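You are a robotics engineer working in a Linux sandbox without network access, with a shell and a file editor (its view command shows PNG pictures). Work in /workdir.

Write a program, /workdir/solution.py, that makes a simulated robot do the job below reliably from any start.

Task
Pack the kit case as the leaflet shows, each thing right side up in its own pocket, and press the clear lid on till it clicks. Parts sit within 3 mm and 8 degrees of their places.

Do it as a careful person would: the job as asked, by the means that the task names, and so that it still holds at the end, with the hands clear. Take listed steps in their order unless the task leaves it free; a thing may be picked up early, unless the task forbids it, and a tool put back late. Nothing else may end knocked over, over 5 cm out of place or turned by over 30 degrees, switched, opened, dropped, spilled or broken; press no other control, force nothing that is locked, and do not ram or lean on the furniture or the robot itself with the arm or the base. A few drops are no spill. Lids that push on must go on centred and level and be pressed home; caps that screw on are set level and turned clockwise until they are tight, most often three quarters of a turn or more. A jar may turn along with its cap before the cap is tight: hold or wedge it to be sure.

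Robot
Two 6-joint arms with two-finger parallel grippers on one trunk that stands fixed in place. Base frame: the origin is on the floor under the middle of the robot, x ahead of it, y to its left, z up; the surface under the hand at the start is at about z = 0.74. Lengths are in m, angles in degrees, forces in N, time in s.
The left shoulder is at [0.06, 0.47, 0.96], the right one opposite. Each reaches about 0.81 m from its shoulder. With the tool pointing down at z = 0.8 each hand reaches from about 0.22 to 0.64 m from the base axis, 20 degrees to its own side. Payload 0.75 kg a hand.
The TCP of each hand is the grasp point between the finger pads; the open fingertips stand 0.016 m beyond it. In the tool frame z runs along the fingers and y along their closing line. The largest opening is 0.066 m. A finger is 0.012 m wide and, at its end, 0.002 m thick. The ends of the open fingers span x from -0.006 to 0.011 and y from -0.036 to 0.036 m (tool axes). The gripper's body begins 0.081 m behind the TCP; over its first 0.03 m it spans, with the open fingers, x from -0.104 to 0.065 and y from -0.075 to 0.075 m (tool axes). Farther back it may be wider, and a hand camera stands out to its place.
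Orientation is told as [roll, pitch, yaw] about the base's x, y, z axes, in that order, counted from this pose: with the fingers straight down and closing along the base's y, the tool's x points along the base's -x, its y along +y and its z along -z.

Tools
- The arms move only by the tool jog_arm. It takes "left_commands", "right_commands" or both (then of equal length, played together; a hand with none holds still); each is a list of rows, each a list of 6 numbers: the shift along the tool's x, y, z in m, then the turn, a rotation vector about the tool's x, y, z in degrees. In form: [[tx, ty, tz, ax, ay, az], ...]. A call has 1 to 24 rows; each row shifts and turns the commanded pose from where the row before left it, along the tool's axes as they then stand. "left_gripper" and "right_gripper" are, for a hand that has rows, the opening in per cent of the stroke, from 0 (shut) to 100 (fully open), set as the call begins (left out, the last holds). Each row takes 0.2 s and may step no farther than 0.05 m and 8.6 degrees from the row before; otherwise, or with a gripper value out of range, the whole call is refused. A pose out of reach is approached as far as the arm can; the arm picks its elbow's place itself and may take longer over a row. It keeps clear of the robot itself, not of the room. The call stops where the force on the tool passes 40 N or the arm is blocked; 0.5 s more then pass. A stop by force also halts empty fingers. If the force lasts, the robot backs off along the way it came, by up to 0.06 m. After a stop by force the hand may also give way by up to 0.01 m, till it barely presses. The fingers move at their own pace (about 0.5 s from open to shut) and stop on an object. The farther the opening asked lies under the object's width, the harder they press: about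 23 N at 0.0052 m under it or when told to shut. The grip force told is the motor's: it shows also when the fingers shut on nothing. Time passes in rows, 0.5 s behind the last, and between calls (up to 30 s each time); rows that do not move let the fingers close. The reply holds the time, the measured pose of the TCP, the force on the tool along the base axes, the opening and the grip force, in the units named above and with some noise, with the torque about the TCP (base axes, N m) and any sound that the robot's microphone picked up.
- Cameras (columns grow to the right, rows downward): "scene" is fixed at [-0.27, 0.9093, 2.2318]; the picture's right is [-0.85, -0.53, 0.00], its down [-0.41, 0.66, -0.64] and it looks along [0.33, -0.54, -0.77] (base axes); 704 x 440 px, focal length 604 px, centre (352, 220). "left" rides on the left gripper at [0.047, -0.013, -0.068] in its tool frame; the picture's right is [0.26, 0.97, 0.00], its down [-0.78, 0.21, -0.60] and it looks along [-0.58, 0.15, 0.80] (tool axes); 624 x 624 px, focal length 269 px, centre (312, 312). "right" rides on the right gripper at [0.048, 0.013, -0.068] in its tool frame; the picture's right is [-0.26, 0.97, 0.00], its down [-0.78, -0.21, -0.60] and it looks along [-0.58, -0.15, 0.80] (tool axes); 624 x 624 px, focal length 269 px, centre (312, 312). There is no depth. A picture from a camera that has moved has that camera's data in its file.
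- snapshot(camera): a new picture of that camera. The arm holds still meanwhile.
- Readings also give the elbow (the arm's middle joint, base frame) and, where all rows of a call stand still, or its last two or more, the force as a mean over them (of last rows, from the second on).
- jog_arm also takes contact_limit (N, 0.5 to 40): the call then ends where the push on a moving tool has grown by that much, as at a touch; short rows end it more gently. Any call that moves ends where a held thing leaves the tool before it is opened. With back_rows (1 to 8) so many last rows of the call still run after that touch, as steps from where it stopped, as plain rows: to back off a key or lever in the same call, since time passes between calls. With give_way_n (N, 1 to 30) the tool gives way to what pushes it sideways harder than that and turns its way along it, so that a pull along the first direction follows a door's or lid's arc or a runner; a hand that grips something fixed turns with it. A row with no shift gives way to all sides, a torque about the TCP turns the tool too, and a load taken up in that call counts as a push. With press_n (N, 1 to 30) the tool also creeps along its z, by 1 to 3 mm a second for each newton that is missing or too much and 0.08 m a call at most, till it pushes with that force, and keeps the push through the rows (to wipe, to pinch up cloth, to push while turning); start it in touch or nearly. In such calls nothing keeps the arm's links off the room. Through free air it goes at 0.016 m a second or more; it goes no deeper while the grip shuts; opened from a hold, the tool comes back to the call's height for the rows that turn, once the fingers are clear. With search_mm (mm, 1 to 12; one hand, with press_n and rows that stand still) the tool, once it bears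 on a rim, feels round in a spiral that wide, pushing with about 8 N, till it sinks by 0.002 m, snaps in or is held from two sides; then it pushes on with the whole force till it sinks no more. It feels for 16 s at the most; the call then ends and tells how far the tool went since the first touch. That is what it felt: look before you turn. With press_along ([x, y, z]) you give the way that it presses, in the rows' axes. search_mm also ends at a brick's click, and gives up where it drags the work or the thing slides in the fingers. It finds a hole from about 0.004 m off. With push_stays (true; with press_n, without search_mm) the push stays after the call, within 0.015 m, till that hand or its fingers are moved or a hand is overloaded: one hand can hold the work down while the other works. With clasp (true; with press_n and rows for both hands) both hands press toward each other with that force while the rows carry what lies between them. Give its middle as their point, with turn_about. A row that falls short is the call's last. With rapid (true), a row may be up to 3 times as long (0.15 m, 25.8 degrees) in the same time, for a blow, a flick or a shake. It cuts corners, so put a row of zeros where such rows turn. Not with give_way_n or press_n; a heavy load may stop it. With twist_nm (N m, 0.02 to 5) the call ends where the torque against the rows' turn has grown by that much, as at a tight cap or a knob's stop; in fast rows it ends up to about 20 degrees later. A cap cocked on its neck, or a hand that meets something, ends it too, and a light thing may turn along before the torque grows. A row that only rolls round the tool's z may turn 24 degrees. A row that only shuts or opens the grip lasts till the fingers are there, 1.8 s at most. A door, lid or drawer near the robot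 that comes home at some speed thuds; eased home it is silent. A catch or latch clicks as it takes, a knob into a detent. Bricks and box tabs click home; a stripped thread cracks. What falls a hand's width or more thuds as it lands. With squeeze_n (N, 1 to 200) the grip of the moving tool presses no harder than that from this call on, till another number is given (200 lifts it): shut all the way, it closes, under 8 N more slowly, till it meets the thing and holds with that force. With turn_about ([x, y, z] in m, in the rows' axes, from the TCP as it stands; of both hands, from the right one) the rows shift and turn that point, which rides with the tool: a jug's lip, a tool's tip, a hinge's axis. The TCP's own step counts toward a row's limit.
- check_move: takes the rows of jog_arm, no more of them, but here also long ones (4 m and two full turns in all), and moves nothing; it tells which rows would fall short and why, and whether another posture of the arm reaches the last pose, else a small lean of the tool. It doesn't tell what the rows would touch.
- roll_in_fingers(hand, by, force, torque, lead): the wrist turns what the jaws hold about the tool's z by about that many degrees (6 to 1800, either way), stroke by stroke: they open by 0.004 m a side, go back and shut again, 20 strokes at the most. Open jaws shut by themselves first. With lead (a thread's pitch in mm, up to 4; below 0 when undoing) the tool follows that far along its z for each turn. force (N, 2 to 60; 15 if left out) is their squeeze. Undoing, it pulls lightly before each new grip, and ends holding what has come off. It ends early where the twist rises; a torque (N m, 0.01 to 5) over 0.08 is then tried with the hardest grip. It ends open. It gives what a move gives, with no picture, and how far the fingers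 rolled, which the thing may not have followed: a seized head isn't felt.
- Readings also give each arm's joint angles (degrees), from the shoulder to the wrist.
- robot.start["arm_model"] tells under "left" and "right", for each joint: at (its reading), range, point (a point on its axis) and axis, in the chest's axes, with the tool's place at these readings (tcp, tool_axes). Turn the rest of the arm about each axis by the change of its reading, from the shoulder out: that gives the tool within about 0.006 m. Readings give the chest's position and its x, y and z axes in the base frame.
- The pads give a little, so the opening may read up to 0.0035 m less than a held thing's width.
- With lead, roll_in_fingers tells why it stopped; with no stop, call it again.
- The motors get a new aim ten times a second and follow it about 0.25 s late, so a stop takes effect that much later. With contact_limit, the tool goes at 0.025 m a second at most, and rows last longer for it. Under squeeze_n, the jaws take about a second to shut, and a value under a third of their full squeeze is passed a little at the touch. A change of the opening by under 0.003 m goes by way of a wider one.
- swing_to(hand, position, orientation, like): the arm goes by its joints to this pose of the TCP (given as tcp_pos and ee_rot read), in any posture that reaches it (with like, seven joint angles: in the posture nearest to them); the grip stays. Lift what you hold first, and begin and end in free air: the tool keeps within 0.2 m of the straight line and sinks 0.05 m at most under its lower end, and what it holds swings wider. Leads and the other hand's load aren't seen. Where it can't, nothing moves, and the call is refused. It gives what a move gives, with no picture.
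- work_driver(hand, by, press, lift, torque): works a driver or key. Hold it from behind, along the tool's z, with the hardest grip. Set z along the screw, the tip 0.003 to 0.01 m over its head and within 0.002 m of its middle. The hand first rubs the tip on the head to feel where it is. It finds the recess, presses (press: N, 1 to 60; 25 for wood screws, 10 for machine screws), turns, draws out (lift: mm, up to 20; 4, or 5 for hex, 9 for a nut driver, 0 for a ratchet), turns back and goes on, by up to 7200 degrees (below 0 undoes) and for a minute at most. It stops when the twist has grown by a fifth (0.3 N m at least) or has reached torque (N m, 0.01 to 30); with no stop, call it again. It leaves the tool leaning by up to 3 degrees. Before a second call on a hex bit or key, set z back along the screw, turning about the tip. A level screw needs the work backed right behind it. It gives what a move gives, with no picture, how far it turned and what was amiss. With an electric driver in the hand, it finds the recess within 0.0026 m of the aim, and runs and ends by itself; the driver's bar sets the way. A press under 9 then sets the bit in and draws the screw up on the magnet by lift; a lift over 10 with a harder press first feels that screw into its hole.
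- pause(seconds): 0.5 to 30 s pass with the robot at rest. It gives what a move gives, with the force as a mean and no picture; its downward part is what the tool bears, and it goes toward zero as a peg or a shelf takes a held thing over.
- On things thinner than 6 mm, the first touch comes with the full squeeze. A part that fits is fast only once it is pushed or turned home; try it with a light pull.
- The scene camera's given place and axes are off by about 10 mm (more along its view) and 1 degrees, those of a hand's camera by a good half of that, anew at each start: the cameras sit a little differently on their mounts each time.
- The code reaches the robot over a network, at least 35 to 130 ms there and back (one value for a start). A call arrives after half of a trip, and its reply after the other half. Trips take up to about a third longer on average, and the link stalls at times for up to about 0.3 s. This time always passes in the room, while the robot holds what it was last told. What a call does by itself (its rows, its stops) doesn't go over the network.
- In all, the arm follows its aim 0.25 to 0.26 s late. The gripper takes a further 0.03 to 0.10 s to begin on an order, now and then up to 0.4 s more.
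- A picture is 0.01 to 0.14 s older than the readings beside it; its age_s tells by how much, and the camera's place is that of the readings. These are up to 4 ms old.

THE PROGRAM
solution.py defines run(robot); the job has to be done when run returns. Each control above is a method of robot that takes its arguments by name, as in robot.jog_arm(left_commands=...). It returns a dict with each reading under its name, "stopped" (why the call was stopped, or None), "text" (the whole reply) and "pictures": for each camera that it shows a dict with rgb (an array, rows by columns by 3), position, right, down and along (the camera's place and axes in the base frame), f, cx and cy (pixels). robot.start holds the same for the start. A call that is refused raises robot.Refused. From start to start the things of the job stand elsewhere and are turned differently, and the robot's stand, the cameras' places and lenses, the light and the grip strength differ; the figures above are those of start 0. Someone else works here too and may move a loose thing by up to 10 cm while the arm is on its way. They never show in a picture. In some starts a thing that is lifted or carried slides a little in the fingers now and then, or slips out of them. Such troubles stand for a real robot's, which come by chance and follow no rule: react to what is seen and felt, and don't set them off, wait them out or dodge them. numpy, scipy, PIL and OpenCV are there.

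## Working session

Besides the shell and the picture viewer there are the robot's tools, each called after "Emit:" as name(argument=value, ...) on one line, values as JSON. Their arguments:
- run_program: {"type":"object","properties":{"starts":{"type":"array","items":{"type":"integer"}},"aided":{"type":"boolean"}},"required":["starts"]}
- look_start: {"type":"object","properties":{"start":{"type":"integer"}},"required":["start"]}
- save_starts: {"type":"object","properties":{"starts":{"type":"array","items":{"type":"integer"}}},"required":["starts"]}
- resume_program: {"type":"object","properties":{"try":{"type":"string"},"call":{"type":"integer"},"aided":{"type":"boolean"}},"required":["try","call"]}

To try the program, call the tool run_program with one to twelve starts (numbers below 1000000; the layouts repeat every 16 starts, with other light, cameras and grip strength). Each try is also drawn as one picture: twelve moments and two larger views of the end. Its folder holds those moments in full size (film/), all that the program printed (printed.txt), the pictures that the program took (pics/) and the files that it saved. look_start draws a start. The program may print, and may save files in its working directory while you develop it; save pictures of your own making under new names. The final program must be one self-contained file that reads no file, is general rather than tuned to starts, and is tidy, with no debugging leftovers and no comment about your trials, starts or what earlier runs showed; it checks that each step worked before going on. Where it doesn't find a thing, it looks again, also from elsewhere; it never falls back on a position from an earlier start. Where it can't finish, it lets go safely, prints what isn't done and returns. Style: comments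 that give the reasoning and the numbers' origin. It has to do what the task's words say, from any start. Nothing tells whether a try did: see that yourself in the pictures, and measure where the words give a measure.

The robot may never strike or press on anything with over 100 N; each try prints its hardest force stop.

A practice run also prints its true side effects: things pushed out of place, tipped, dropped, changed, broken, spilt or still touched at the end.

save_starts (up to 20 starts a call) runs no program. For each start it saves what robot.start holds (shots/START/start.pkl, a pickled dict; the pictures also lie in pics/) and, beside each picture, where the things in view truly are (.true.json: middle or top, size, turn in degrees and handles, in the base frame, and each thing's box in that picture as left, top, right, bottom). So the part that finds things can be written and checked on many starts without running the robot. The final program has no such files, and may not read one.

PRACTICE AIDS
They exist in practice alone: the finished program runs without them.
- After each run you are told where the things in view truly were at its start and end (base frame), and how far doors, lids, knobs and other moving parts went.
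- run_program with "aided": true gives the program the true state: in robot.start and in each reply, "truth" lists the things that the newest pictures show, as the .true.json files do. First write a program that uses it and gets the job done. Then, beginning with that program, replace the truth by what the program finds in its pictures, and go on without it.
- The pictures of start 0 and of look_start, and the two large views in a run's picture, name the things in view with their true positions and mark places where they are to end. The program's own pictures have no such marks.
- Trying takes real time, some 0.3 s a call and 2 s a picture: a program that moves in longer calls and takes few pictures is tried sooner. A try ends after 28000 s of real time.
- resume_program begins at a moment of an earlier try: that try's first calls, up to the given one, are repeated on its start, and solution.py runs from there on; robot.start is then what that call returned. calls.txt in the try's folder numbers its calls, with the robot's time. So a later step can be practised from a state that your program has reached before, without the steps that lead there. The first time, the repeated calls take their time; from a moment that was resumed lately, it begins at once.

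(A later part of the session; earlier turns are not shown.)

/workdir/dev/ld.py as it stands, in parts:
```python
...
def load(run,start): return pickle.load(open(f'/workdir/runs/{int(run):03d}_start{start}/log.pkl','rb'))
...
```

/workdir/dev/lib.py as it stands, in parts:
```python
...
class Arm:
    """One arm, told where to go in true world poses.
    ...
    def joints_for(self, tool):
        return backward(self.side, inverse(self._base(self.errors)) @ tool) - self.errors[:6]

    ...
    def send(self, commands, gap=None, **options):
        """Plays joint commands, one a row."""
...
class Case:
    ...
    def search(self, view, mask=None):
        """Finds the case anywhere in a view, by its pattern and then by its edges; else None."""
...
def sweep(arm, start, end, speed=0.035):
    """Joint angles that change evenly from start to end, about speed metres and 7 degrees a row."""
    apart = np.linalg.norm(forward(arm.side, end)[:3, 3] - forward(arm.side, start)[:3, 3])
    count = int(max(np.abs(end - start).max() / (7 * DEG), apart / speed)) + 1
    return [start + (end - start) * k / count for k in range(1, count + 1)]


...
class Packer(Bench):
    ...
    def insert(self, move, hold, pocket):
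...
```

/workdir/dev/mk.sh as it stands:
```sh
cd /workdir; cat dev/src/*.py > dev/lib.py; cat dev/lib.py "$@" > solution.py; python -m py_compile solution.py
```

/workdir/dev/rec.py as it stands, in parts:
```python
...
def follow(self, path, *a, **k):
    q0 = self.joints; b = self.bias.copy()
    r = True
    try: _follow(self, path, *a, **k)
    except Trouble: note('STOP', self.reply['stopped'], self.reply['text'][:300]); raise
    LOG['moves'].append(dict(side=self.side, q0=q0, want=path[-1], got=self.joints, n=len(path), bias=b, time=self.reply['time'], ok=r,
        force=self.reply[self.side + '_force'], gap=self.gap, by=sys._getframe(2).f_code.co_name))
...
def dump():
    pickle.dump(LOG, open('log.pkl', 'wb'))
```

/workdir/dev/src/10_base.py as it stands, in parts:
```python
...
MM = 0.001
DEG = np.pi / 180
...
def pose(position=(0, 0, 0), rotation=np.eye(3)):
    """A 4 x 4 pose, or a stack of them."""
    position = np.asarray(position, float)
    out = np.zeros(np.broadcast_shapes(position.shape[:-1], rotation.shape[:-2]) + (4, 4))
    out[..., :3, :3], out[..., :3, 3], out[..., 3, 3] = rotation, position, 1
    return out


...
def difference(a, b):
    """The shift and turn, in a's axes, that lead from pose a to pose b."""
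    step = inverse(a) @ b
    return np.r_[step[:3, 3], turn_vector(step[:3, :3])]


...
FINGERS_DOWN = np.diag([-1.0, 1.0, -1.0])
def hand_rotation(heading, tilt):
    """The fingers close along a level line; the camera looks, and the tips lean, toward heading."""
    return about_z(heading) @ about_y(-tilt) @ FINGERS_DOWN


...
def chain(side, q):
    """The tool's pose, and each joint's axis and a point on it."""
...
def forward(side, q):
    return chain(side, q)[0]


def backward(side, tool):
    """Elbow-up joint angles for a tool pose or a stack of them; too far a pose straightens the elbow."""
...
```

```bash
cd /workdir && grep -v misfit runs/013_start33/notes.txt | tail -n +231 | grep -v "line " | head -70; echo; grep -E "ATTEMPT|sink|TROUBLE|tilt" runs/013_start42/notes.txt; python - <<'E'
import sys;sys.path.insert(0,'dev')
from ld import *
L=load(13,33)
M=L['moves']
k=[i for i,m in enumerate(M) if m['by']=='insert' and m['n']==1][6]
for m in M[k-2:k+22]: print(m['by'],m['n'],'%.1f'%m['time'],'want',(m['want']-m['q0'])/DEG,'got',(m['got']-m['q0'])/DEG,'bias',m['bias']/DEG)
E
```

```text
   hand 104 17 0.81 [0.1 -0.1 0.9] [0.0 -1.1 0.0]
   case 104 28 1.00 [0.3 0.2 0.5] [-0.0 -0.1 -0.0]
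   hand 105 13 0.62 [-0.2 -0.7 1.9] [0.1 -2.1 0.0]
   case 105 45 0.98 [0.0 0.0 0.4] [-0.0 -0.1 -0.0]
   mouth moved [-0.0 0.0 -0.2]
   sink (0, 0) [-1.1 1.1 -0.2] [6.3, -15.3, 0.3]
   sink (0, 0) [-0.8 1.1 -0.7] [-3.7, 5.6, 1.3]
   hand 106 14 0.67 [-0.3 -0.7 2.0] [0.1 -1.9 -0.0]
   sink (1, 0) [0.2 0.1 -1.7] [-3.1, 6.5, -0.4]
   sink (1, 0) [1.0 -1.2 -5.4] [10.3, -22.4, -0.9]
   ATTEMPT lube pot -15 1 (1, 0)
   deep [-2.2 0.2 -6.4]
   hand 107 18 0.86 [-0.1 0.0 0.3] [0.0 0.4 0.0]
   check 108 30 1.00 [-1.2 0.3 -1.1] [-0.3 -1.0 0.0]
screw vial left tilt 5 cost 0.37  [532.2 197.4] t 492.30
   sight 109 60 0.82 1.00 [-0.0 0.0 -0.2] [0.0 -0.0 0.0]
   sight 110 118 0.81 0.00 [0.0 0.1 0.1] [0.0 0.0 0.0]
   gap 17.60 19.00
   off [-1.4 -0.4 -0.3] [-0.1 0.2 -0.0]
   hand 111 22 0.59 [1.1 -0.3 0.2] [-0.0 0.1 0.0]
   hand 112 33 0.87 [1.4 0.2 -0.7] [0.2 -1.2 -0.0]
   case 112 95 0.95 [0.4 0.4 0.3] [-0.1 -0.0 0.3]
   hand 113 35 0.95 [1.2 0.3 -0.6] [0.2 -1.1 -0.0]
   case 113 158 0.96 [-0.3 -0.2 0.6] [-0.2 -0.0 0.1]
   mouth moved [-0.2 -0.1 0.4]
   sink (0, 0) [-0.2 -0.2 -2.1] [-6.9, 9.2, -1.1]
   sink (0, 0) [-1.6 -0.3 -6.6] [10.3, -17.8, -0.5]
   ATTEMPT screw vial 5 0 (0, 0)
   deep [-0.5 0.7 -9.7]
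   hand 114 28 0.76 [3.2 -0.1 -0.9] [-0.2 -3.3 0.0]
   check 115 53 0.82 [2.4 0.4 -1.4] [-0.2 -3.0 -0.0]
knob left tilt 10 cost 0.48  [252.4 124.5] t 525.40
   sight 116 36 0.49 1.00 [0.4 -0.5 -0.4] [-0.0 -0.0 0.0]
   sight 117 110 0.74 1.00 [0.3 -0.0 -1.4] [-0.0 -0.0 0.0]
   gap 20.60 22.00
   off [1.0 -0.9 -1.0] [0.0 -0.1 -0.2]
   hand 118 32 0.91 [0.9 -0.0 -0.3] [0.0 -0.8 0.0]
   hand 119 32 0.89 [0.0 -0.0 0.4] [0.1 -1.2 -0.0]
   case 119 95 0.95 [0.4 -0.1 0.5] [-0.1 0.0 -0.1]
   hand 120 32 0.82 [-2.2 -1.0 -2.4] [-0.0 5.2 0.0]
   case 120 166 0.94 [0.0 0.0 0.6] [-0.3 0.1 -0.0]
   mouth moved [-0.0 0.0 0.2]
   sink (0, 0) [-2.0 -0.6 -2.8] [-0.1, 1.7, -0.4]
   ATTEMPT knob 10 0 (0, 0)
   deep [-0.1 0.2 -8.2]
   hand 121 27 0.79 [3.6 0.3 -2.4] [-0.0 -4.9 0.0]
   check 122 56 0.76 [6.3 0.8 -13.3] [-0.5 -3.5 -0.0]
knob left tilt 0 cost 0.73  [237.5 253.4] t 553.10
   sight 123 24 0.33 0.07 [5.2 -2.4 0.0] [0.0 0.0 -0.0]
   sight 124 39 0.27 0.03 [-0.1 0.1 0.0] [0.0 -0.0 0.0]
   gap 20.60 22.00
   off [0.8 -0.4 0.8] [-0.1 -0.2 0.1]
   hand 125 11 0.33 [0.2 1.3 0.0] [0.0 -0.1 -0.0]
   hand 126 16 0.47 [-0.3 0.4 -0.4] [-0.1 -3.5 -0.0]
   case 126 133 0.89 [0.2 -0.2 0.4] [-0.1 -0.2 -0.0]
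   hand 127 12 0.36 [0.4 -0.4 -0.5] [0.0 -2.4 0.0]
   case 127 241 0.94 [0.1 -0.2 1.1] [-0.1 -0.5 -0.1]
   mouth moved [-0.1 -0.2 0.8]
   sink (0, 0) [0.6 -0.1 -0.6] [3.9, -5.4, 1.6]
   sink (0, 0) [0.6 -0.1 -0.6] [-0.1, 0.3, 4.3]
   hand 128 14 0.41 [0.3 0.2 -1.2] [-0.0 -3.5 -0.0]
   sink (1, 0) [0.3 0.2 -0.7] [3.6, -4.3, -0.1]
   sink (1, 0) [-1.1 -0.0 -0.9] [-5.4, 8.7, -0.1]
   hand 129 12 0.35 [-0.3 -0.3 0.5] [-0.1 -2.7 -0.0]
   sink (-1, 0) [-2.3 0.2 -0.8] [3.1, -5.0, -0.3]
   sink (-1, 0) [-2.2 0.1 -0.8] [3.6, -6.4, 2.8]
   hand 130 12 0.38 [-0.7 -0.4 1.8] [0.0 -2.7 -0.0]
   sink (0, 1) [-0.0 1.0 -0.3] [-4.5, 7.9, -1.6]
   sink (0, 1) [1.0 0.7 -0.7] [3.4, -5.6, 1.2]
   hand 131 16 0.47 [0.1 -0.2 -1.0] [0.1 -3.6 -0.0]

red switch box right tilt 5 cost 0.68  [267.3 -178.3] t 67.70
   sink (0, 0) [-0.8 0.8 -2.5] [-13.3, -13.2, -2.4]
   sink (0, 0) [-0.6 0.9 -5.0] [-1.7, -3.4, -1.2]
   ATTEMPT red switch box 5 0 (0, 0)
brown switch box right tilt -5 cost 0.55  [359.5 -560.7] t 169.30
   sink (0, 0) [-0.5 0.7 -3.2] [-1.0, -1.1, -2.1]
   ATTEMPT brown switch box -5 0 (0, 0)
blue switch box right tilt -5 cost 0.43  [387.0 -378.3] t 207.10
   sink (0, 0) [-1.6 0.3 -1.0] [-1.2, -1.2, -2.1]
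   sink (0, 0) [-1.3 0.8 -2.2] [1.0, 1.4, 0.7]
   sink (1, 0) [0.3 0.5 -2.1] [3.9, 2.4, -1.6]
   sink (1, 0) [0.3 0.7 -2.1] [-2.2, -1.4, -1.0]
   sink (-1, 0) [-0.8 0.2 -2.5] [4.1, 3.0, -2.0]
   ATTEMPT blue switch box -5 2 (-1, 0)
cable tin right tilt 20 cost 1.08  [587.2 -97.6] t 261.90
   sink (0, 0) [-0.4 0.1 -2.2] [0.0, 0.3, 0.0]
   sink (0, 0) [-0.7 -0.2 -4.5] [-1.1, -2.3, -2.3]
   ATTEMPT cable tin 20 0 (0, 0)
ball seat left tilt 20 cost 0.95  [478.8 93.5] t 134.90
   sink (0, 0) [-1.1 -0.3 -0.9] [-7.7, 15.0, -1.2]
   sink (0, 0) [-1.2 -0.5 -1.3] [-10.2, 15.7, -0.2]
   sink (1, 0) [0.1 0.3 -4.3] [9.0, -15.1, -0.9]
   ATTEMPT ball seat 20 1 (1, 0)
ball left tilt 5 cost 0.49  [368.0 207.8] t 333.60
   sink (0, 0) [-0.6 -0.3 -4.8] [-6.0, 7.1, -1.4]
   ATTEMPT ball 5 0 (0, 0)
controller pack right tilt -5 cost 0.80  [320.5 -448.0] t 295.60
TROUBLE the controller pack is not where it was
insert 1 181.5 want [0.   0.   0.   0.   0.09 0.  ] got [ 0.   -0.01 -0.    0.    0.01 -0.  ] bias [ 0.05  0.06 -0.26  0.09  0.07  0.07]
fill 3 183.1 want [0.   1.09 0.   0.   0.   0.  ] got [0.02 1.18 0.02 0.02 0.01 0.16] bias [ 0.05  0.06 -0.26  0.09  0.11  0.07]
insert 1 184.3 want [-0.12  0.05  0.55  0.14 -1.36 -0.06] got [-0.06  0.31  0.17  0.29 -1.   -0.07] bias [ 0.05  0.06 -0.26  0.09  0.11  0.07]
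insert 4 187.4 want [ 0.01 -4.61 -1.6   0.55  6.14 -1.06] got [ 0.03 -4.38 -2.03  0.44  6.22 -0.92] bias [ 0.05  0.06 -0.26  0.09  0.11  0.07]
rest 14 191.5 want [ 49.56 -64.2   50.79   8.4   19.79 -43.25] got [ 49.53 -64.03  50.72   8.59  19.69 -43.24] bias [ 0.05 -0.06 -0.04  0.14  0.07  0.01]
take 13 195.1 want [ 45.92  58.82 -28.54  24.35 -16.43  61.59] got [ 45.72  59.05 -29.    24.52 -16.51  61.32] bias [-0.3  -0.16 -0.2   0.06  0.1  -0.19]
reach 3 196.8 want [ 0.19  3.34  0.37  0.5  -3.05 -1.45] got [ 0.29  3.2   0.89  0.61 -3.49 -1.39] bias [-0.2  -0.28  0.03 -0.03  0.14 -0.06]
reach 1 198.0 want [-0.1   0.14 -0.52 -0.1   0.44 -0.06] got [-0.21  0.13 -0.6  -0.02  0.5  -0.29] bias [-0.25 -0.21 -0.23 -0.08  0.36 -0.09]
insert 16 203.6 want [ 10.21  16.87 -47.22  -5.26  -0.67  79.78] got [ 10.1   17.08 -48.17  -5.61  -0.32  79.94] bias [-0.2  -0.21 -0.19 -0.12  0.33  0.03]
insert 3 205.3 want [ 0.09  2.53  2.34  1.26 -4.36 -1.89] got [ 0.1   2.52  2.28  1.44 -4.3  -1.91] bias [-0.14 -0.31  0.11  0.05  0.15 -0.05]
insert 1 206.8 want [ 0.    0.    0.   -0.13 -0.4   0.  ] got [-0.01 -0.09 -0.74 -0.3   0.08  0.05] bias [-0.15 -0.31  0.14 -0.04  0.12 -0.04]
insert 1 208.0 want [0.   0.   0.   0.   0.19 0.  ] got [ 0.01 -0.01  0.77 -0.05 -0.08 -0.02] bias [-0.15 -0.31  0.14  0.05 -0.12 -0.04]
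insert 1 209.2 want [ 0.    0.    0.    0.21 -0.42  0.  ] got [-0.04  0.03  0.2   0.35 -0.88  0.01] bias [-0.15 -0.31  0.14  0.05  0.02 -0.04]
insert 1 210.3 want [ 0.    0.    0.    0.    0.29 -0.31] got [-0.02  0.02 -0.07 -0.03  0.53 -0.19] bias [-0.15 -0.31  0.14 -0.02  0.25 -0.04]
insert 1 211.5 want [ 0.    0.    0.    0.12 -0.17  0.  ] got [ 0.03  0.05  0.02  0.33 -0.57 -0.25] bias [-0.15 -0.31  0.14 -0.02  0.13 -0.1 ]
insert 1 212.7 want [ 0.    0.    0.   -0.31  0.38  0.  ] got [ 0.01  0.02  0.48 -0.35  0.02  0.03] bias [-0.15 -0.31  0.14 -0.13  0.33 -0.1 ]
fill 3 214.3 want [0.   0.52 0.   0.   0.   0.  ] got [ 0.    0.21 -0.15  0.02  0.49  0.05] bias [-0.15 -0.31  0.14 -0.11  0.51 -0.1 ]
fill 3 215.9 want [0.   0.62 0.   0.   0.   0.  ] got [ 0.01  0.27 -0.39 -0.3  -0.05  0.11] bias [-0.15 -0.31  0.14 -0.11  0.51 -0.1 ]
fill 1 217.2 want [ 0.   -0.44  0.    0.    0.    0.  ] got [-0.   -0.25 -0.25  0.01  0.09  0.06] bias [-0.15 -0.31  0.14 -0.11  0.51 -0.1 ]
insert 1 218.3 want [ 0.    0.    0.   -0.11  0.3   0.  ] got [-0.01  0.02 -0.1  -0.36  1.03 -0.1 ] bias [-0.15 -0.4   0.14 -0.11  0.51 -0.1 ]
insert 1 219.5 want [ 0.    0.    0.    0.26 -0.65  0.36] got [ 0.    0.04  0.41  0.19 -0.95  0.43] bias [-0.15 -0.4   0.14  0.02  0.21 -0.1 ]
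insert 1 220.7 want [ 0.    0.    0.    0.15 -0.07  0.  ] got [ 0.01 -0.06  0.23  0.27 -0.05 -0.19] bias [-0.15 -0.4   0.14  0.05  0.36 -0.13]
insert 1 221.9 want [ 0.    0.    0.   -0.09 -0.23  0.  ] got [ 0.01 -0.   -0.11 -0.13 -0.03  0.02] bias [-0.15 -0.4   0.14 -0.01  0.35 -0.13]
insert 1 223.1 want [ 0.   0.   0.   0.  -0.1  0. ] got [ 0.01 -0.02 -0.04 -0.05  0.   -0.04] bias [-0.15 -0.4   0.14  0.01  0.25 -0.13]
```

```bash
cd /workdir && sed -n '100,104p' runs/013_start33/calls.txt | cut -c1-400; cat > dev/e9.py <<'E'

def run(robot):
    arm = Arm(robot, 'right'); R = []
    def rec(tag):
        r = arm.reply; R.append((tag, backward('right', arm.command), arm.joints, r.get('right_mean force', r['right_force']), r['right_force'], r['right_torque'], r['time'], r['text']))
    goal = pose([.46, -.03, .87], hand_rotation(45 * DEG, 0))
    arm.follow(sweep(arm, arm.joints, arm.joints_for(goal))); rec('go')
    for _ in range(6): arm.reply = robot.pause(seconds=1); rec('pause')
    for _ in range(12): arm.reply = robot.jog_arm(right_commands=[[0] * 6] * 3); rec('zero')
    c = backward('right', arm.command)
    for j in (4, 3):
      for k in range(16):
        d = np.zeros(6); d[j] = (.6 if k % 2 else -.6) * DEG
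        arm.send([c + d] * 3); rec('J%d' % (j + 1))
    for k in range(12):
        arm.reply = robot.jog_arm(right_commands=[[0, 0, 0, 0, 0, 1.0], [0, 0, 0, 0, 0, -1.0], [0] * 6]); rec('roll')
    for k in range(16):
        d = np.zeros(6); d[4] = (.6 if k % 2 else -.6) * DEG
        t = arm.command = forward('right', c + d)
        arm.reply = robot.swing_to(hand='right', position=t[:3, 3].tolist(), orientation=Rotation.from_matrix(t[:3, :3] @ FINGERS_DOWN).as_euler("xyz", degrees=True).tolist()); rec('swing')
    pickle.dump(R, open('R.pkl', 'wb'))
E
sh dev/mk.sh dev/rec.py dev/e9.py
```

```text
100 172.7 s snapshot
101 174.3 s jog_arm
102 174.4 s snapshot
103 175.6 s jog_arm
104 176.8 s jog_arm
```

Emit:
run_program(starts=[33])

```text
start 33: the program ran to its end; ended at 92 s after 80 calls; force stops 0; side effects: none; picture: runs/014_start33/film.png
truly, at the start (base frame, m): kit case middle [0.418, 0.03, 0.751], turned -90.0 degrees; red switch box middle [0.337, -0.303, 0.751], turned -178.0 degrees; brown switch box middle [0.368, -0.163, 0.751], turned -28.0 degrees; blue switch box middle [0.273, -0.003, 0.751], turned 125.0 degrees; white controller pack middle [0.318, -0.236, 0.751], turned -102.0 degrees; white controller pack middle [0.311, -0.399, 0.751], turned -1.0 degrees; purple ball middle [0.57, 0.363, 0.757], turned 133.0 degrees; black ball seat middle [0.354, 0.264, 0.751], turned 111.0 degrees; cable tin middle [0.565, -0.076, 0.752], turned -94.0 degrees; tenting leg middle [0.475, 0.363, 0.757], turned 48.0 degrees; tenting leg middle [0.456, 0.277, 0.757], turned 128.0 degrees; tenting leg middle [0.43, 0.21, 0.757], turned -146.0 degrees; tenting leg middle [0.324, 0.193, 0.757], turned -164.0 degrees; brass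 knob middle [0.256, 0.125, 0.751], turned 36.0 degrees; brass knob middle [0.241, 0.255, 0.751], turned 124.0 degrees; screw vial middle [0.536, 0.199, 0.76], turned 50.0 degrees
truly, at the end (base frame, m): kit case middle [0.418, 0.03, 0.751], turned -90.0 degrees; brown switch box middle [0.368, -0.163, 0.751], turned -28.0 degrees; blue switch box middle [0.273, -0.003, 0.751], turned 125.0 degrees; white controller pack middle [0.318, -0.236, 0.751], turned -102.0 degrees; purple ball middle [0.57, 0.363, 0.757], turned 133.0 degrees; black ball seat middle [0.354, 0.264, 0.751], turned 111.0 degrees; cable tin middle [0.565, -0.076, 0.752], turned -94.0 degrees; tenting leg middle [0.475, 0.363, 0.757], turned 48.0 degrees; tenting leg middle [0.456, 0.277, 0.757], turned 128.0 degrees; tenting leg middle [0.43, 0.21, 0.757], turned -146.0 degrees; tenting leg middle [0.324, 0.193, 0.757], turned -164.0 degrees; brass knob middle [0.256, 0.125, 0.751], turned 36.0 degrees; brass knob middle [0.241, 0.255, 0.751], turned 124.0 degrees; screw vial middle [0.536, 0.199, 0.76], turned 50.0 degrees; lube pot middle [0.241, 0.429, 0.754], turned -136.0 degrees; clear lid middle [0.621, -0.31, 0.775], turned 171.0 degrees
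```

```bash
cd /workdir && python - <<'E'
import sys;sys.path.insert(0,'dev')
from ld import *
R=pickle.load(open('runs/014_start33/R.pkl','rb'))
q0=R[0][2];print(q0/DEG)
for tag,c,q,mf,f,t,tm,tx in R:
    T,ax,pt=chain('right',q)
    tau=(np.cross(ax,T[:3,3]-pt)@np.array(mf))+ax@np.array(t)
    print('%5s %5.1f'%(tag,tm),'q',(q-q0)/DEG,'lead',(c-q)[1:5]/DEG,'tau',tau[:5])
E
```

```text
[47.62 62.88 20.46  0.07 96.05  2.83]
   go   3.4 q [0. 0. 0. 0. 0. 0.] lead [-0.07 -2.22 -0.09  0.78] tau [ 0.21  3.01  3.92 -0.02  3.83]
pause   5.0 q [ 0.    0.03 -0.09  0.    0.07  0.  ] lead [-0.09 -2.13 -0.09  0.71] tau [ 0.1   2.22  3.25 -0.06  3.39]
pause   6.5 q [-0.    0.23 -0.53  0.    0.3  -0.  ] lead [-0.29 -1.69 -0.09  0.47] tau [ 0.1   1.76  2.73 -0.05  2.96]
pause   8.2 q [-0.    0.24 -0.58  0.    0.34 -0.  ] lead [-0.31 -1.64 -0.09  0.44] tau [-0.    1.47  2.34 -0.06  2.58]
pause   9.8 q [-0.    0.42 -0.94  0.    0.51 -0.  ] lead [-0.49 -1.28 -0.09  0.26] tau [ 0.08  1.14  1.96 -0.1   2.24]
pause  11.3 q [ 0.   -0.01 -0.08 -0.   -0.01 -0.  ] lead [-0.06 -2.14 -0.08  0.79] tau [ 0.03  0.9   1.66 -0.06  1.92]
pause  12.9 q [ 0.01  0.08 -0.25 -0.01  0.07  0.01] lead [-0.15 -1.97 -0.08  0.7 ] tau [ 0.02  0.8   1.47 -0.08  1.7 ]
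 zero  14.1 q [ 0.01  0.08 -0.25 -0.01  0.07  0.01] lead [-0.15 -1.97 -0.08  0.7 ] tau [ 0.14  0.42  1.18 -0.02  1.54]
 zero  15.2 q [ 0.01  0.08 -0.25 -0.01  0.07  0.01] lead [-0.15 -1.97 -0.08  0.7 ] tau [-0.23  0.41  1.11 -0.16  1.42]
 zero  16.4 q [-0.03  0.04 -0.16  0.1   0.01 -0.02] lead [-0.11 -2.06 -0.18  0.76] tau [ 0.    0.28  1.   -0.08  1.35]
 zero  17.6 q [-0.03  0.04 -0.16  0.1   0.01 -0.02] lead [-0.11 -2.06 -0.18  0.76] tau [-0.12  0.32  0.94 -0.09  1.23]
 zero  18.8 q [-0.03  0.46 -0.98  0.1   0.51 -0.02] lead [-0.53 -1.24 -0.19  0.26] tau [-0.08  0.09  0.76 -0.06  1.16]
 zero  19.9 q [-0.03  0.46 -0.98  0.1   0.51 -0.02] lead [-0.53 -1.24 -0.19  0.26] tau [ 0.05  0.11  0.7  -0.06  1.04]
 zero  21.1 q [-0.03  0.45 -0.93  0.1   0.48 -0.02] lead [-0.51 -1.29 -0.19  0.3 ] tau [-0.08 -0.02  0.63 -0.1   1.02]
 zero  22.3 q [-0.03  0.43 -0.88  0.1   0.44 -0.02] lead [-0.5  -1.35 -0.19  0.33] tau [-0.04 -0.03  0.55 -0.05  0.9 ]
 zero  23.4 q [-0.03  0.43 -0.88  0.1   0.44 -0.02] lead [-0.5  -1.35 -0.19  0.33] tau [-0.03  0.06  0.55 -0.06  0.84]
 zero  24.6 q [-0.03  0.41 -0.83  0.1   0.41 -0.02] lead [-0.48 -1.4  -0.19  0.37] tau [-0.15 -0.03  0.51 -0.13  0.85]
 zero  25.8 q [-0.03  0.4  -0.77  0.1   0.37 -0.02] lead [-0.47 -1.45 -0.19  0.4 ] tau [-0.06 -0.1   0.46 -0.07  0.82]
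 zero  27.0 q [-0.03  0.4  -0.77  0.1   0.37 -0.02] lead [-0.47 -1.45 -0.19  0.4 ] tau [-0.01 -0.01  0.47 -0.06  0.75]
   J5  28.1 q [ 0.01  0.33 -1.33 -0.15  0.1  -0.01] lead [-0.4  -0.89  0.06  0.08] tau [-0.27  1.23  1.93  0.01  2.13]
   J5  29.3 q [ 0.03  0.57  0.28 -0.14  0.35  0.01] lead [-0.64 -2.5   0.05  1.02] tau [-0.07  2.25  1.97 -0.03  1.28]
   J5  30.5 q [ 0.03  0.47 -0.01 -0.11 -0.56  0.02] lead [-0.53 -2.22  0.02  0.73] tau [-0.06 -0.08 -0.09 -0.11 -0.13]
   J5  31.7 q [ 0.02  0.86 -1.57 -0.07  1.42  0.01] lead [-0.92 -0.65 -0.02 -0.05] tau [ 0.    1.39  1.81 -0.06  1.8 ]
   J5  32.8 q [ 0.05  0.57 -1.83 -0.04  0.45  0.04] lead [-0.64 -0.4  -0.05 -0.28] tau [-0.04  0.94  1.78 -0.12  2.23]
   J5  34.0 q [ 0.05  1.26  1.19  0.   -0.35  0.04] lead [-1.32 -3.42 -0.09  1.72] tau [ 0.01 -1.   -3.3  -0.04 -4.33]
   J5  35.2 q [ 0.05  1.52 -3.45 -0.15  1.03  0.03] lead [-1.59  1.23  0.06 -0.86] tau [-0.21  1.23  2.37  0.02  3.  ]
   J5  36.4 q [ 0.08  1.6  -1.87 -0.14  1.58  0.07] lead [-1.66 -0.35  0.05 -0.21] tau [-0.14  1.7   1.43 -0.06  0.91]
   J5  37.5 q [ 0.05  1.91 -1.4   0.02 -0.01 -0.04] lead [-1.97 -0.82 -0.11  0.19] tau [-0.   -0.24 -1.33 -0.13 -1.95]
   J5  38.7 q [ 0.06  1.96 -2.21  0.06  1.45 -0.03] lead [-2.03 -0.01 -0.15 -0.08] tau [-0.04 -0.75 -1.31 -0.07 -1.52]
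   J5  39.9 q [ 0.08  1.2  -2.93 -0.15  0.83  0.06] lead [-1.27  0.7   0.06 -0.65] tau [-0.19  1.1   2.2  -0.15  2.8 ]
   J5  41.2 q [ 0.08  1.75  0.35 -0.09  0.11  0.07] lead [-1.81 -2.57  0.    1.27] tau [-0.28 -1.17 -3.67 -0.13 -4.97]
   J5  42.3 q [ 0.11  1.28 -0.62 -0.19 -0.34  0.09] lead [-1.35 -1.6   0.1   0.52] tau [ 0.01  0.87  0.04  0.1  -0.6 ]
   J5  43.5 q [ 0.12  1.25  0.09 -0.23  0.07 -0.  ] lead [-1.31 -2.31  0.14  1.3 ] tau [-0.05  0.19 -1.49 -0.12 -2.62]
   J5  44.7 q [ 0.1   1.34  0.69 -0.06 -1.13 -0.  ] lead [-1.41 -2.91 -0.03  1.3 ] tau [-0.09 -1.32 -3.63 -0.17 -4.64]
   J5  45.9 q [ 0.07  1.39  0.54 -0.02 -0.33 -0.03] lead [-1.46 -2.76 -0.07  1.7 ] tau [-0.    1.13 -0.74 -0.11 -2.15]
   J4  47.0 q [ 0.1   1.28 -2.88 -0.72  1.44  0.11] lead [-1.35  0.66  0.03 -0.66] tau [-0.1   1.62  2.6   0.07  3.02]
   J4  48.5 q [ 0.1   1.12  1.6   0.27 -1.23 -0.08] lead [-1.19 -3.82  0.24  2.  ] tau [-0.29  1.14 -1.17 -0.18 -2.79]
   J4  49.6 q [ 0.12  1.22  0.22 -0.45 -0.32 -0.03] lead [-1.29 -2.45 -0.24  1.1 ] tau [0.24 3.67 2.94 0.2  1.69]
   J4  50.8 q [ 0.12  1.89 -0.91  0.35  0.01 -0.15] lead [-1.95 -1.31  0.16  0.76] tau [-0.04  0.27  0.16 -0.12  0.09]
   J4  52.0 q [ 0.1   1.47  0.94 -0.52 -0.78 -0.04] lead [-1.54 -3.16 -0.17  1.55] tau [ 0.04  0.66 -1.63  0.11 -3.17]
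   J4  53.1 q [ 0.1   0.8  -1.49  0.4   0.67 -0.15] lead [-0.86 -0.73  0.11  0.1 ] tau [-0.09  1.19  1.82 -0.13  2.08]
   J4  54.4 q [ 0.1   1.    0.78 -0.55 -0.75 -0.15] lead [-1.06 -3.   -0.13  1.53] tau [ 0.08 -1.94 -2.72  0.13 -2.7 ]
   J4  55.6 q [ 0.16  0.95  1.05  0.35 -0.92 -0.11] lead [-1.01 -3.28  0.16  1.69] tau [-0.37 -0.16 -1.56 -0.27 -2.27]
   J4  56.9 q [ 0.15  1.11 -2.74 -0.52  1.26 -0.12] lead [-1.17  0.52 -0.17 -0.48] tau [-0.05  2.35  3.1   0.09  3.25]
   J4  58.1 q [ 0.16  0.89 -2.11  0.29  0.91 -0.11] lead [-0.96 -0.11  0.22 -0.14] tau [-0.32 -1.75 -1.05 -0.19 -0.25]
   J4  59.2 q [ 0.15  0.99 -2.31 -0.52  1.05 -0.12] lead [-1.05  0.09 -0.17 -0.27] tau [-0.2  -0.32  0.75  0.03  1.52]
   J4  60.4 q [ 0.16  1.21  1.64  0.48 -1.27 -0.2 ] lead [-1.28 -3.87  0.04  2.05] tau [ 0.21  0.32 -2.27 -0.04 -3.86]
   J4  61.7 q [ 0.13  1.08  0.32 -0.45 -0.38 -0.01] lead [-1.15 -2.54 -0.24  1.16] tau [0.11 3.45 2.87 0.13 1.76]
   J4  62.9 q [ 0.11  1.27 -2.93  0.49  1.24 -0.12] lead [-1.34  0.71  0.02 -0.46] tau [ 0.2   1.09  1.86 -0.06  2.3 ]
   J4  64.0 q [ 0.17  0.97 -2.23 -0.62  0.89 -0.1 ] lead [-1.04  0.01 -0.07 -0.12] tau [ 0.04 -1.31 -0.43  0.11  0.39]
   J4  65.2 q [ 0.15  0.96 -2.22  0.29  0.85 -0.21] lead [-1.03  0.    0.23 -0.07] tau [ 0.17 -0.5   0.51 -0.06  1.25]
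 roll  66.4 q [ 0.12  1.47 -3.21  0.38  1.42  0.27] lead [-1.54  0.99  0.13 -0.65] tau [-0.23 -0.71  0.08 -0.11  0.74]
 roll  67.6 q [ 0.13  1.03  0.5   0.36 -0.45  0.06] lead [-1.1  -2.72  0.16  1.23] tau [ 0.    3.16  2.57 -0.07  1.53]
 roll  68.7 q [ 0.13  1.13 -0.5   0.33 -0.05 -0.04] lead [-1.19 -1.72  0.18  0.82] tau [-0.17  1.38  1.2  -0.13  0.81]
 roll  69.9 q [ 0.14  1.2  -0.85  0.33  0.13  0.18] lead [-1.26 -1.38  0.19  0.64] tau [-0.14 -2.21 -2.66 -0.13 -2.49]
 roll  71.1 q [ 0.14  0.86 -0.2   0.33 -0.18  0.08] lead [-0.93 -2.02  0.19  0.95] tau [ 0.19  2.81  2.77 -0.03  2.14]
 roll  72.3 q [ 0.14  0.93 -0.43  0.33 -0.02 -0.02] lead [-1.   -1.79  0.19  0.79] tau [ 0.06  2.85  3.09 -0.11  2.64]
 roll  73.4 q [ 0.11  1.1  -0.81  0.43  0.19  0.26] lead [-1.17 -1.41  0.09  0.59] tau [ 0.21  0.4   0.22 -0.01  0.06]
 roll  74.6 q [ 0.12  1.26  1.56  0.38 -1.13 -0.15] lead [-1.32 -3.78  0.13  1.9 ] tau [ 0.86 -1.2  -4.16  0.22 -5.49]
 roll  75.8 q [ 0.12  1.75  0.45  0.48 -0.62 -0.03] lead [-1.82 -2.67  0.03  1.4 ] tau [ 0.47 -1.45 -4.14  0.05 -5.4 ]
 roll  77.0 q [ 0.12  1.36  0.72  0.47 -0.81  0.06] lead [-1.43 -2.94  0.05  1.58] tau [ 0.48 -1.27 -3.67  0.08 -4.76]
 roll  78.1 q [ 0.12  0.9   0.15  0.54 -0.38  0.17] lead [-0.97 -2.37 -0.02  1.15] tau [0.34 3.96 3.69 0.01 2.66]
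 roll  79.3 q [ 0.11  0.43  0.14  0.52 -0.3   0.27] lead [-0.5  -2.36 -0.    1.08] tau [-0.01  3.11  3.6  -0.06  3.2 ]
swing  80.2 q [ 0.11  1.21 -3.01  0.16  0.9  -0.17] lead [-1.27  0.79 -0.25 -0.72] tau [0.64 1.09 2.32 0.31 3.02]
swing  81.0 q [ 0.06  1.37 -1.83  0.14  1.25 -0.22] lead [-1.44 -0.39 -0.23  0.12] tau [0.51 1.73 2.17 0.18 2.14]
swing  81.7 q [ 0.08  1.59 -3.73 -0.02  1.64 -0.12] lead [-1.66  1.51 -0.07 -1.46] tau [-0.53  0.4   1.6  -0.08  2.49]
swing  82.5 q [ 0.11  2.12 -1.62 -0.02  1.1  -0.09] lead [-2.18 -0.61 -0.07  0.27] tau [ 0.27 -1.06 -2.75  0.08 -3.65]
swing  83.3 q [ 0.07  1.4  -3.21 -0.13  1.11 -0.14] lead [-1.47  0.98  0.04 -0.94] tau [0.05 0.18 1.65 0.07 2.65]
swing  84.1 q [ 0.08  1.9  -0.66 -0.11  0.67 -0.13] lead [-1.97 -1.56  0.02  0.7 ] tau [ 0.12  3.26  1.95 -0.07  0.47]
swing  84.9 q [ 0.1   1.95 -3.84 -0.03  1.29 -0.1 ] lead [-2.01  1.62 -0.06 -1.12] tau [ 0.65 -1.62 -1.56  0.15 -1.28]
swing  85.7 q [ 0.1   2.09 -0.31  0.    0.32 -0.1 ] lead [-2.16 -1.91 -0.09  1.05] tau [-0.25 -0.95 -3.63 -0.07 -5.08]
swing  86.5 q [ 0.09  0.9  -2.37 -0.04  0.66 -0.12] lead [-0.97  0.15 -0.05 -0.49] tau [-0.11  1.2   2.58  0.05  3.31]
swing  87.3 q [ 0.08  1.32 -0.35 -0.03  0.54 -0.12] lead [-1.38 -1.87 -0.06  0.84] tau [-0.06  3.75  3.12 -0.05  1.95]
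swing  88.1 q [ 0.1   1.46 -1.46  0.01  0.2  -0.1 ] lead [-1.52 -0.76 -0.1  -0.03] tau [ 0.1   2.89  2.89 -0.08  2.35]
swing  88.9 q [ 0.07  1.87 -0.1   0.09  0.13 -0.12] lead [-1.93 -2.12 -0.18  1.24] tau [-0.46 -0.02 -2.87 -0.2  -4.59]
swing  89.7 q [ 0.07  1.32 -3.25 -0.04  1.13 -0.14] lead [-1.38  1.03 -0.05 -0.96] tau [-0.06  0.72  2.06  0.08  2.9 ]
swing  90.5 q [ 0.07  1.58  0.72 -0.   -0.3  -0.13] lead [-1.65 -2.94 -0.08  1.67] tau [ 0.71 -1.35 -3.94  0.21 -5.13]
swing  91.3 q [ 0.08  1.1  -2.84 -0.13  1.05 -0.14] lead [-1.17  0.62  0.04 -0.87] tau [-0.07  1.29  2.49  0.08  3.15]
swing  92.1 q [ 0.09  1.73 -2.45 -0.17  1.43 -0.13] lead [-1.8   0.23  0.08 -0.05] tau [-0.   -1.21 -1.71 -0.04 -1.85]
```

```bash
cd /workdir && python - <<'E'
import sys,re;sys.path.insert(0,'dev')
from ld import *
R=pickle.load(open('runs/014_start33/R.pkl','rb'))
print(R[3][-1])
q0=R[0][2];T0=forward('right',q0)
for tag,c,q,mf,f,t,tm,tx in R[:30]+R[35:41]+R[51:57]+R[63:69]:
    j=np.array(eval(re.search(r'right_joint angles: (\[.*?\])',tx).group(1)))[[0,1,3,4,5,6]]
    d=difference(T0,forward('right',q))
    print('%5s %5.1f'%(tag,tm),'q',q/DEG,'read',j,'pose',d[:3]/MM,d[3:]/DEG)
E
```

```text
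time: 8.2
left_tcp_pos: [0.3694, 0.1961, 1.0235]
left_ee_rot: [0.5, 0.6, 0.0]
left_force: [-1.0, 0.7, -1.9]
left_mean force: [-0.83, 0.55, -0.74]
left_torque: [-0.17, -0.09, -0.02]
left_finger_gap: 0.066
left_grasp_force: 0.0
left_joint angles: [41.5, 11.2, 0.0, 82.6, 0.0, 87.1, 41.4]
left_elbow: [0.1471, 0.3931, 1.2432]
right_tcp_pos: [0.4606, -0.0306, 0.8786]
right_ee_rot: [0.1, -0.6, 44.8]
right_force: [-8.8, -9.3, -1.7]
right_mean force: [-9.46, -10.26, -0.93]
right_torque: [0.11, -0.2, -0.05]
right_finger_gap: 0.066
right_grasp_force: 0.2
right_joint angles: [47.6, 63.2, 0.0, 19.9, 0.1, 96.3, 2.8]
right_elbow: [0.259, -0.2518, 1.0421]
chest position: [-0.0001, 0.0, 0.96]
chest axes: [[1.0, 0.0, 0.0], [0.0, 1.0, 0.0], [0.0, 0.0, 1.0]]
   go   3.4 q [47.62 62.88 20.46  0.07 96.05  2.83] read [47.6 63.1 20.1  0.1 96.2  2.8] pose [0. 0. 0.] [-0. -0.  0.]
pause   5.0 q [47.62 62.91 20.37  0.07 96.11  2.83] read [47.6 63.2 20.   0.1 96.3  2.8] pose [-0.   0.  -0.2] [-0.  0.  0.]
pause   6.5 q [47.62 63.11 19.94  0.07 96.35  2.83] read [47.6 63.2 19.9  0.1 96.3  2.8] pose [-0.15  0.   -0.4 ] [-0.  0.  0.]
pause   8.2 q [47.62 63.13 19.89  0.07 96.38  2.83] read [47.6 63.2 19.9  0.1 96.3  2.8] pose [-0.15  0.   -0.5 ] [-0.  0.  0.]
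pause   9.8 q [47.62 63.31 19.53  0.07 96.56  2.83] read [47.6 63.2 19.8  0.1 96.3  2.8] pose [-0.29  0.   -0.5 ] [-0.  0.  0.]
pause  11.3 q [47.62 62.87 20.39  0.07 96.03  2.83] read [47.6 63.2 19.8  0.1 96.3  2.8] pose [-0.29  0.   -0.5 ] [-0.  -0.1 -0. ]
pause  12.9 q [47.63 62.96 20.21  0.07 96.12  2.84] read [47.6 63.3 19.8  0.1 96.4  2.8] pose [-0.36  0.07 -0.5 ] [-0.  -0.1 -0. ]
 zero  14.1 q [47.63 62.96 20.21  0.07 96.12  2.84] read [47.6 63.3 19.7  0.1 96.4  2.8] pose [-0.36  0.07 -0.5 ] [-0.  -0.1 -0. ]
 zero  15.2 q [47.63 62.96 20.21  0.07 96.12  2.84] read [47.6 63.3 19.7  0.1 96.4  2.8] pose [-0.36  0.07 -0.5 ] [-0.  -0.1 -0. ]
 zero  16.4 q [47.59 62.93 20.3   0.17 96.06  2.81] read [47.6 63.3 19.7  0.1 96.4  2.8] pose [-0.36  0.07 -0.4 ] [-0.1 -0.1 -0. ]
 zero  17.6 q [47.59 62.93 20.3   0.17 96.06  2.81] read [47.6 63.3 19.7  0.1 96.4  2.8] pose [-0.36  0.07 -0.4 ] [-0.1 -0.1 -0. ]
 zero  18.8 q [47.59 63.35 19.48  0.17 96.56  2.81] read [47.6 63.3 19.7  0.1 96.4  2.8] pose [-0.36  0.07 -0.3 ] [-0.1  0.   0. ]
 zero  19.9 q [47.59 63.35 19.48  0.17 96.56  2.81] read [47.6 63.3 19.7  0.1 96.4  2.8] pose [-0.36  0.07 -0.3 ] [-0.1  0.   0. ]
 zero  21.1 q [47.59 63.33 19.54  0.17 96.52  2.81] read [47.6 63.3 19.7  0.1 96.4  2.8] pose [-0.36  0.07 -0.2 ] [-0.1  0.   0. ]
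 zero  22.3 q [47.59 63.31 19.59  0.17 96.49  2.81] read [47.6 63.3 19.7  0.1 96.4  2.8] pose [-0.35  0.07 -0.1 ] [-0.1  0.   0. ]
 zero  23.4 q [47.59 63.31 19.59  0.17 96.49  2.81] read [47.6 63.4 19.6  0.1 96.4  2.8] pose [-0.35  0.07 -0.1 ] [-0.1  0.   0. ]
 zero  24.6 q [47.59 63.3  19.64  0.17 96.45  2.81] read [47.6 63.4 19.6  0.1 96.4  2.8] pose [-0.35  0.07  0.  ] [-0.1  0.   0. ]
 zero  25.8 q [47.59 63.28 19.69  0.17 96.42  2.81] read [47.6 63.4 19.6  0.1 96.4  2.8] pose [-0.35  0.07  0.1 ] [-0.1  0.   0. ]
 zero  27.0 q [47.59 63.28 19.69  0.17 96.42  2.81] read [47.6 63.4 19.6  0.1 96.4  2.8] pose [-0.35  0.07  0.1 ] [-0.1  0.   0. ]
   J5  28.1 q [47.63 63.22 19.14 -0.07 96.15  2.82] read [47.6 63.5 18.6 -0.1 96.4  2.8] pose [-3.01 -0.27 -3.47] [ 0.1 -0.9 -0. ]
   J5  29.3 q [47.65 63.46 20.74 -0.07 96.4   2.84] read [47.7 63.8 20.2 -0.1 96.7  2.8] pose [ 2.98 -0.38  7.37] [0.2 1.2 0. ]
   J5  30.5 q [47.65 63.35 20.46 -0.03 95.49  2.85] read [47.7 63.7 19.9  0.  95.8  2.8] pose [-1.22 -0.    4.81] [ 0.1 -0.1 -0. ]
   J5  31.7 q [47.64 63.74 18.89  0.   97.47  2.84] read [47.7 63.7 19.1  0.  97.4  2.8] pose [ 1.7  -0.15  0.68] [0.1 0.7 0. ]
   J5  32.8 q [47.67 63.46 18.64  0.03 96.5   2.87] read [47.6 63.8 18.   0.1 96.8  2.8] pose [-2.79  0.51 -3.57] [ 0.  -0.8 -0. ]
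   J5  34.0 q [47.67 64.14 21.66  0.08 95.7   2.87] read [47.6 64.4 21.3  0.1 95.9  2.8] pose [ 4.59  0.23 19.15] [0.1 2.1 0. ]
   J5  35.2 q [47.67 64.41 17.01 -0.08 97.08  2.86] read [47.7 64.8 16.4  0.  97.4  2.8] pose [-3.91  0.23 -2.16] [ 0.1 -0.9 -0. ]
   J5  36.4 q [47.71 64.48 18.59 -0.06 97.63  2.9 ] read [47.7 64.8 18.1  0.  97.9  2.8] pose [2.62 0.26 6.77] [0.2 1.3 0. ]
   J5  37.5 q [47.68 64.79 19.07  0.1  96.04  2.79] read [47.7 65.  18.7  0.1 96.1  2.8] pose [-1.    0.69 12.51] [-0.   0.5 -0.1]
   J5  38.7 q [47.68 64.84 18.25  0.13 97.5   2.79] read [47.7 64.9 18.3  0.1 97.4  2.8] pose [1.79 0.69 8.78] [-0.   1.2 -0.1]
   J5  39.9 q [47.7  64.09 17.54 -0.08 96.88  2.89] read [47.7 64.6 16.5  0.  97.4  2.8] pose [-3.63  0.51 -2.76] [ 0.1 -0.9 -0. ]
   J4  47.0 q [47.73 64.17 17.58 -0.65 97.48  2.94] read [47.7 64.1 17.8 -0.7 97.3  2.9] pose [-1.37 -1.34 -1.69] [ 0.7 -0.2  0.1]
   J4  48.5 q [47.72 64.   22.06  0.34 94.82  2.75] read [47.7 64.5 21.2  0.3 95.3  2.7] pose [ 2.62  1.8  19.88] [-0.2   1.5  -0.19]
   J4  49.6 q [47.74 64.1  20.69 -0.38 95.73  2.8 ] read [47.7 64.3 20.5 -0.4 95.8  2.7] pose [ 1.56 -0.45 13.78] [ 0.5  1.1 -0.1]
   J4  50.8 q [47.74 64.77 19.55  0.42 96.06  2.68] read [47.7 65.  19.2  0.5 96.2  2.7] pose [ 0.59  2.38 14.8 ] [-0.3  1.  -0.3]
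   J4  52.0 q [47.73 64.35 21.4  -0.45 95.27  2.78] read [47.7 64.3 21.6 -0.4 95.1  2.7] pose [ 2.61 -0.89 20.07] [ 0.6   1.6  -0.11]
   J4  53.1 q [47.72 63.68 18.97  0.48 96.72  2.68] read [47.7 63.9 18.7  0.4 96.9  2.6] pose [-0.62  2.48  0.51] [-0.4  0.  -0.3]
 roll  66.4 q [47.74 64.35 17.25  0.46 97.47  3.1 ] read [47.8 64.2 17.7  0.4 97.2  3.1] pose [-1.84  2.7  -1.48] [-0.4 -0.3  0.1]
 roll  67.6 q [47.75 63.91 20.97  0.43 95.6   2.89] read [47.8 64.4 20.1  0.4 96.   2.9] pose [ 1.77  2.45 13.29] [-0.3  1.1 -0.1]
 roll  68.7 q [47.75 64.01 19.97  0.4  96.    2.79] read [47.8 64.4 19.2  0.4 96.4  2.7] pose [0.32 2.46 9.1 ] [-0.3  0.6 -0.2]
 roll  69.9 q [47.76 64.08 19.62  0.4  96.18  3.01] read [47.8 64.5 19.   0.4 96.5  3. ] pose [0.02 2.6  8.  ] [-0.3  0.5  0. ]
 roll  71.1 q [47.77 63.75 20.27  0.4  95.87  2.91] read [47.8 64.4 19.2  0.4 96.4  2.8] pose [0.3 2.6 7.9] [-0.3  0.5 -0.1]
 roll  72.3 q [47.77 63.81 20.04  0.4  96.03  2.81] read [47.8 64.3 19.1  0.4 96.5  2.8] pose [0.3 2.6 7.4] [-0.3  0.5 -0.2]
swing  80.2 q [47.73 64.09 17.45  0.23 96.94  2.66] read [47.7 64.6 16.6  0.3 97.4  2.6] pose [-3.56  1.86 -3.16] [-0.21 -0.9  -0.3 ]
swing  81.0 q [47.68 64.26 18.63  0.21 97.3   2.61] read [47.7 64.7 17.9  0.2 97.7  2.6] pose [1.25 1.05 4.69] [-0.1  0.8 -0.3]
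swing  81.7 q [47.7  64.47 16.74  0.05 97.68  2.71] read [47.7 64.8 16.1  0.1 98.   2.6] pose [-2.43  0.86 -2.87] [-0.  -0.5 -0.2]
swing  82.5 q [47.73 65.   18.85  0.05 97.15  2.73] read [47.7 65.1 18.7  0.1 97.2  2.6] pose [ 2.62  0.89 13.47] [ 0.1  1.6 -0.2]
swing  83.3 q [47.69 64.28 17.26 -0.06 97.16  2.68] read [47.7 64.8 16.3 -0.1 97.6  2.7] pose [-3.13  0.44 -2.17] [ 0.1 -0.7 -0.2]
swing  84.1 q [47.7  64.78 19.8  -0.04 96.72  2.7 ] read [47.7 64.7 20.1 -0.1 96.5  2.6] pose [ 3.56  0.24 16.16] [ 0.2  1.9 -0.2]
```

```bash
cd /workdir && cat > dev/e9.py <<'E'

def run(robot):
    arm = Arm(robot, 'right'); R = []; rng = np.random.default_rng(1)
    def rec(tag):
        r = arm.reply; R.append((tag, backward('right', arm.command), arm.joints, r.get('right_mean force', r['right_force']), r['right_force'], r['right_torque'], r['time'], r['right_joint angles']))
    for x, y, tilt in ((.40, -.13, 0), (.46, -.03, 15)):
        goal = pose([x, y, .85], hand_rotation(45 * DEG, tilt * DEG))
        arm.follow(sweep(arm, arm.joints, arm.joints_for(goal))); rec('go')
        arm.reply = robot.pause(seconds=12); rec('pause'); arm.reply = robot.pause(seconds=1); rec('pause')
        for k in range(10):
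            arm.reply = robot.jog_arm(right_commands=[[0, 0, 0, 0, 0, 1.0], [0, 0, 0, 0, 0, -1.0]] + [[0] * 6] * 5); rec('roll')
        for k in range(10):
            arm.reply = robot.jog_arm(right_commands=[[0, 0, 0, 0, 0, .01 * (-1) ** k]] + [[0] * 6] * 5); rec('tiny')
        c = backward('right', arm.command)
        for k in range(10):
            d = np.zeros(6); d[4] = (.6 if k % 2 else -.6) * DEG
            arm.send([c + d]  ); arm.reply = robot.pause(seconds=.6); rec('J5')
        for k in range(10):
            d = np.zeros(6); d[4] = (.6 if k % 2 else -.6) * DEG
            arm.send([c + d * s for s in (-.7, -.4, 0, .4, .7, .9, 1)]); arm.reply = robot.pause(seconds=.6); rec('J5s')
        for k in range(10):
            t = arm.command = forward('right', c)
            arm.reply = robot.swing_to(hand='right', position=t[:3, 3].tolist(), orientation=Rotation.from_matrix(t[:3, :3] @ FINGERS_DOWN).as_euler("xyz", degrees=True).tolist()); arm.reply = robot.pause(seconds=.6); rec('swing')
    pickle.dump(R, open('R.pkl', 'wb'))
E
sh dev/mk.sh dev/rec.py dev/e9.py
```

```text
(no output)
```

Emit:
run_program(starts=[33])

```text
start 33: the program ran to its end; ended at 249 s after 167 calls; force stops 0; side effects: none; picture: runs/015_start33/film.png
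truly, at the start (base frame, m): kit case middle [0.418, 0.03, 0.751], turned -90.0 degrees; red switch box middle [0.337, -0.303, 0.751], turned -178.0 degrees; brown switch box middle [0.368, -0.163, 0.751], turned -28.0 degrees; blue switch box middle [0.273, -0.003, 0.751], turned 125.0 degrees; white controller pack middle [0.318, -0.236, 0.751], turned -102.0 degrees; white controller pack middle [0.311, -0.399, 0.751], turned -1.0 degrees; purple ball middle [0.57, 0.363, 0.757], turned 133.0 degrees; black ball seat middle [0.354, 0.264, 0.751], turned 111.0 degrees; cable tin middle [0.565, -0.076, 0.752], turned -94.0 degrees; tenting leg middle [0.475, 0.363, 0.757], turned 48.0 degrees; tenting leg middle [0.456, 0.277, 0.757], turned 128.0 degrees; tenting leg middle [0.43, 0.21, 0.757], turned -146.0 degrees; tenting leg middle [0.324, 0.193, 0.757], turned -164.0 degrees; brass knob middle [0.256, 0.125, 0.751], turned 36.0 degrees; brass knob middle [0.241, 0.255, 0.751], turned 124.0 degrees; screw vial middle [0.536, 0.199, 0.76], turned 50.0 degrees
truly, at the end (base frame, m): kit case middle [0.418, 0.03, 0.751], turned -90.0 degrees; red switch box middle [0.337, -0.303, 0.751], turned -178.0 degrees; brown switch box middle [0.368, -0.163, 0.751], turned -28.0 degrees; blue switch box middle [0.273, -0.003, 0.751], turned 125.0 degrees; white controller pack middle [0.318, -0.236, 0.751], turned -102.0 degrees; white controller pack middle [0.311, -0.399, 0.751], turned -1.0 degrees; purple ball middle [0.57, 0.363, 0.757], turned 133.0 degrees; black ball seat middle [0.354, 0.264, 0.751], turned 111.0 degrees; cable tin middle [0.565, -0.076, 0.752], turned -94.0 degrees; tenting leg middle [0.475, 0.363, 0.757], turned 48.0 degrees; tenting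 leg middle [0.456, 0.277, 0.757], turned 128.0 degrees; tenting leg middle [0.43, 0.21, 0.757], turned -146.0 degrees; tenting leg middle [0.324, 0.193, 0.757], turned -164.0 degrees; brass knob middle [0.256, 0.125, 0.751], turned 36.0 degrees; brass knob middle [0.241, 0.255, 0.751], turned 124.0 degrees; screw vial middle [0.536, 0.199, 0.76], turned 50.0 degrees
```

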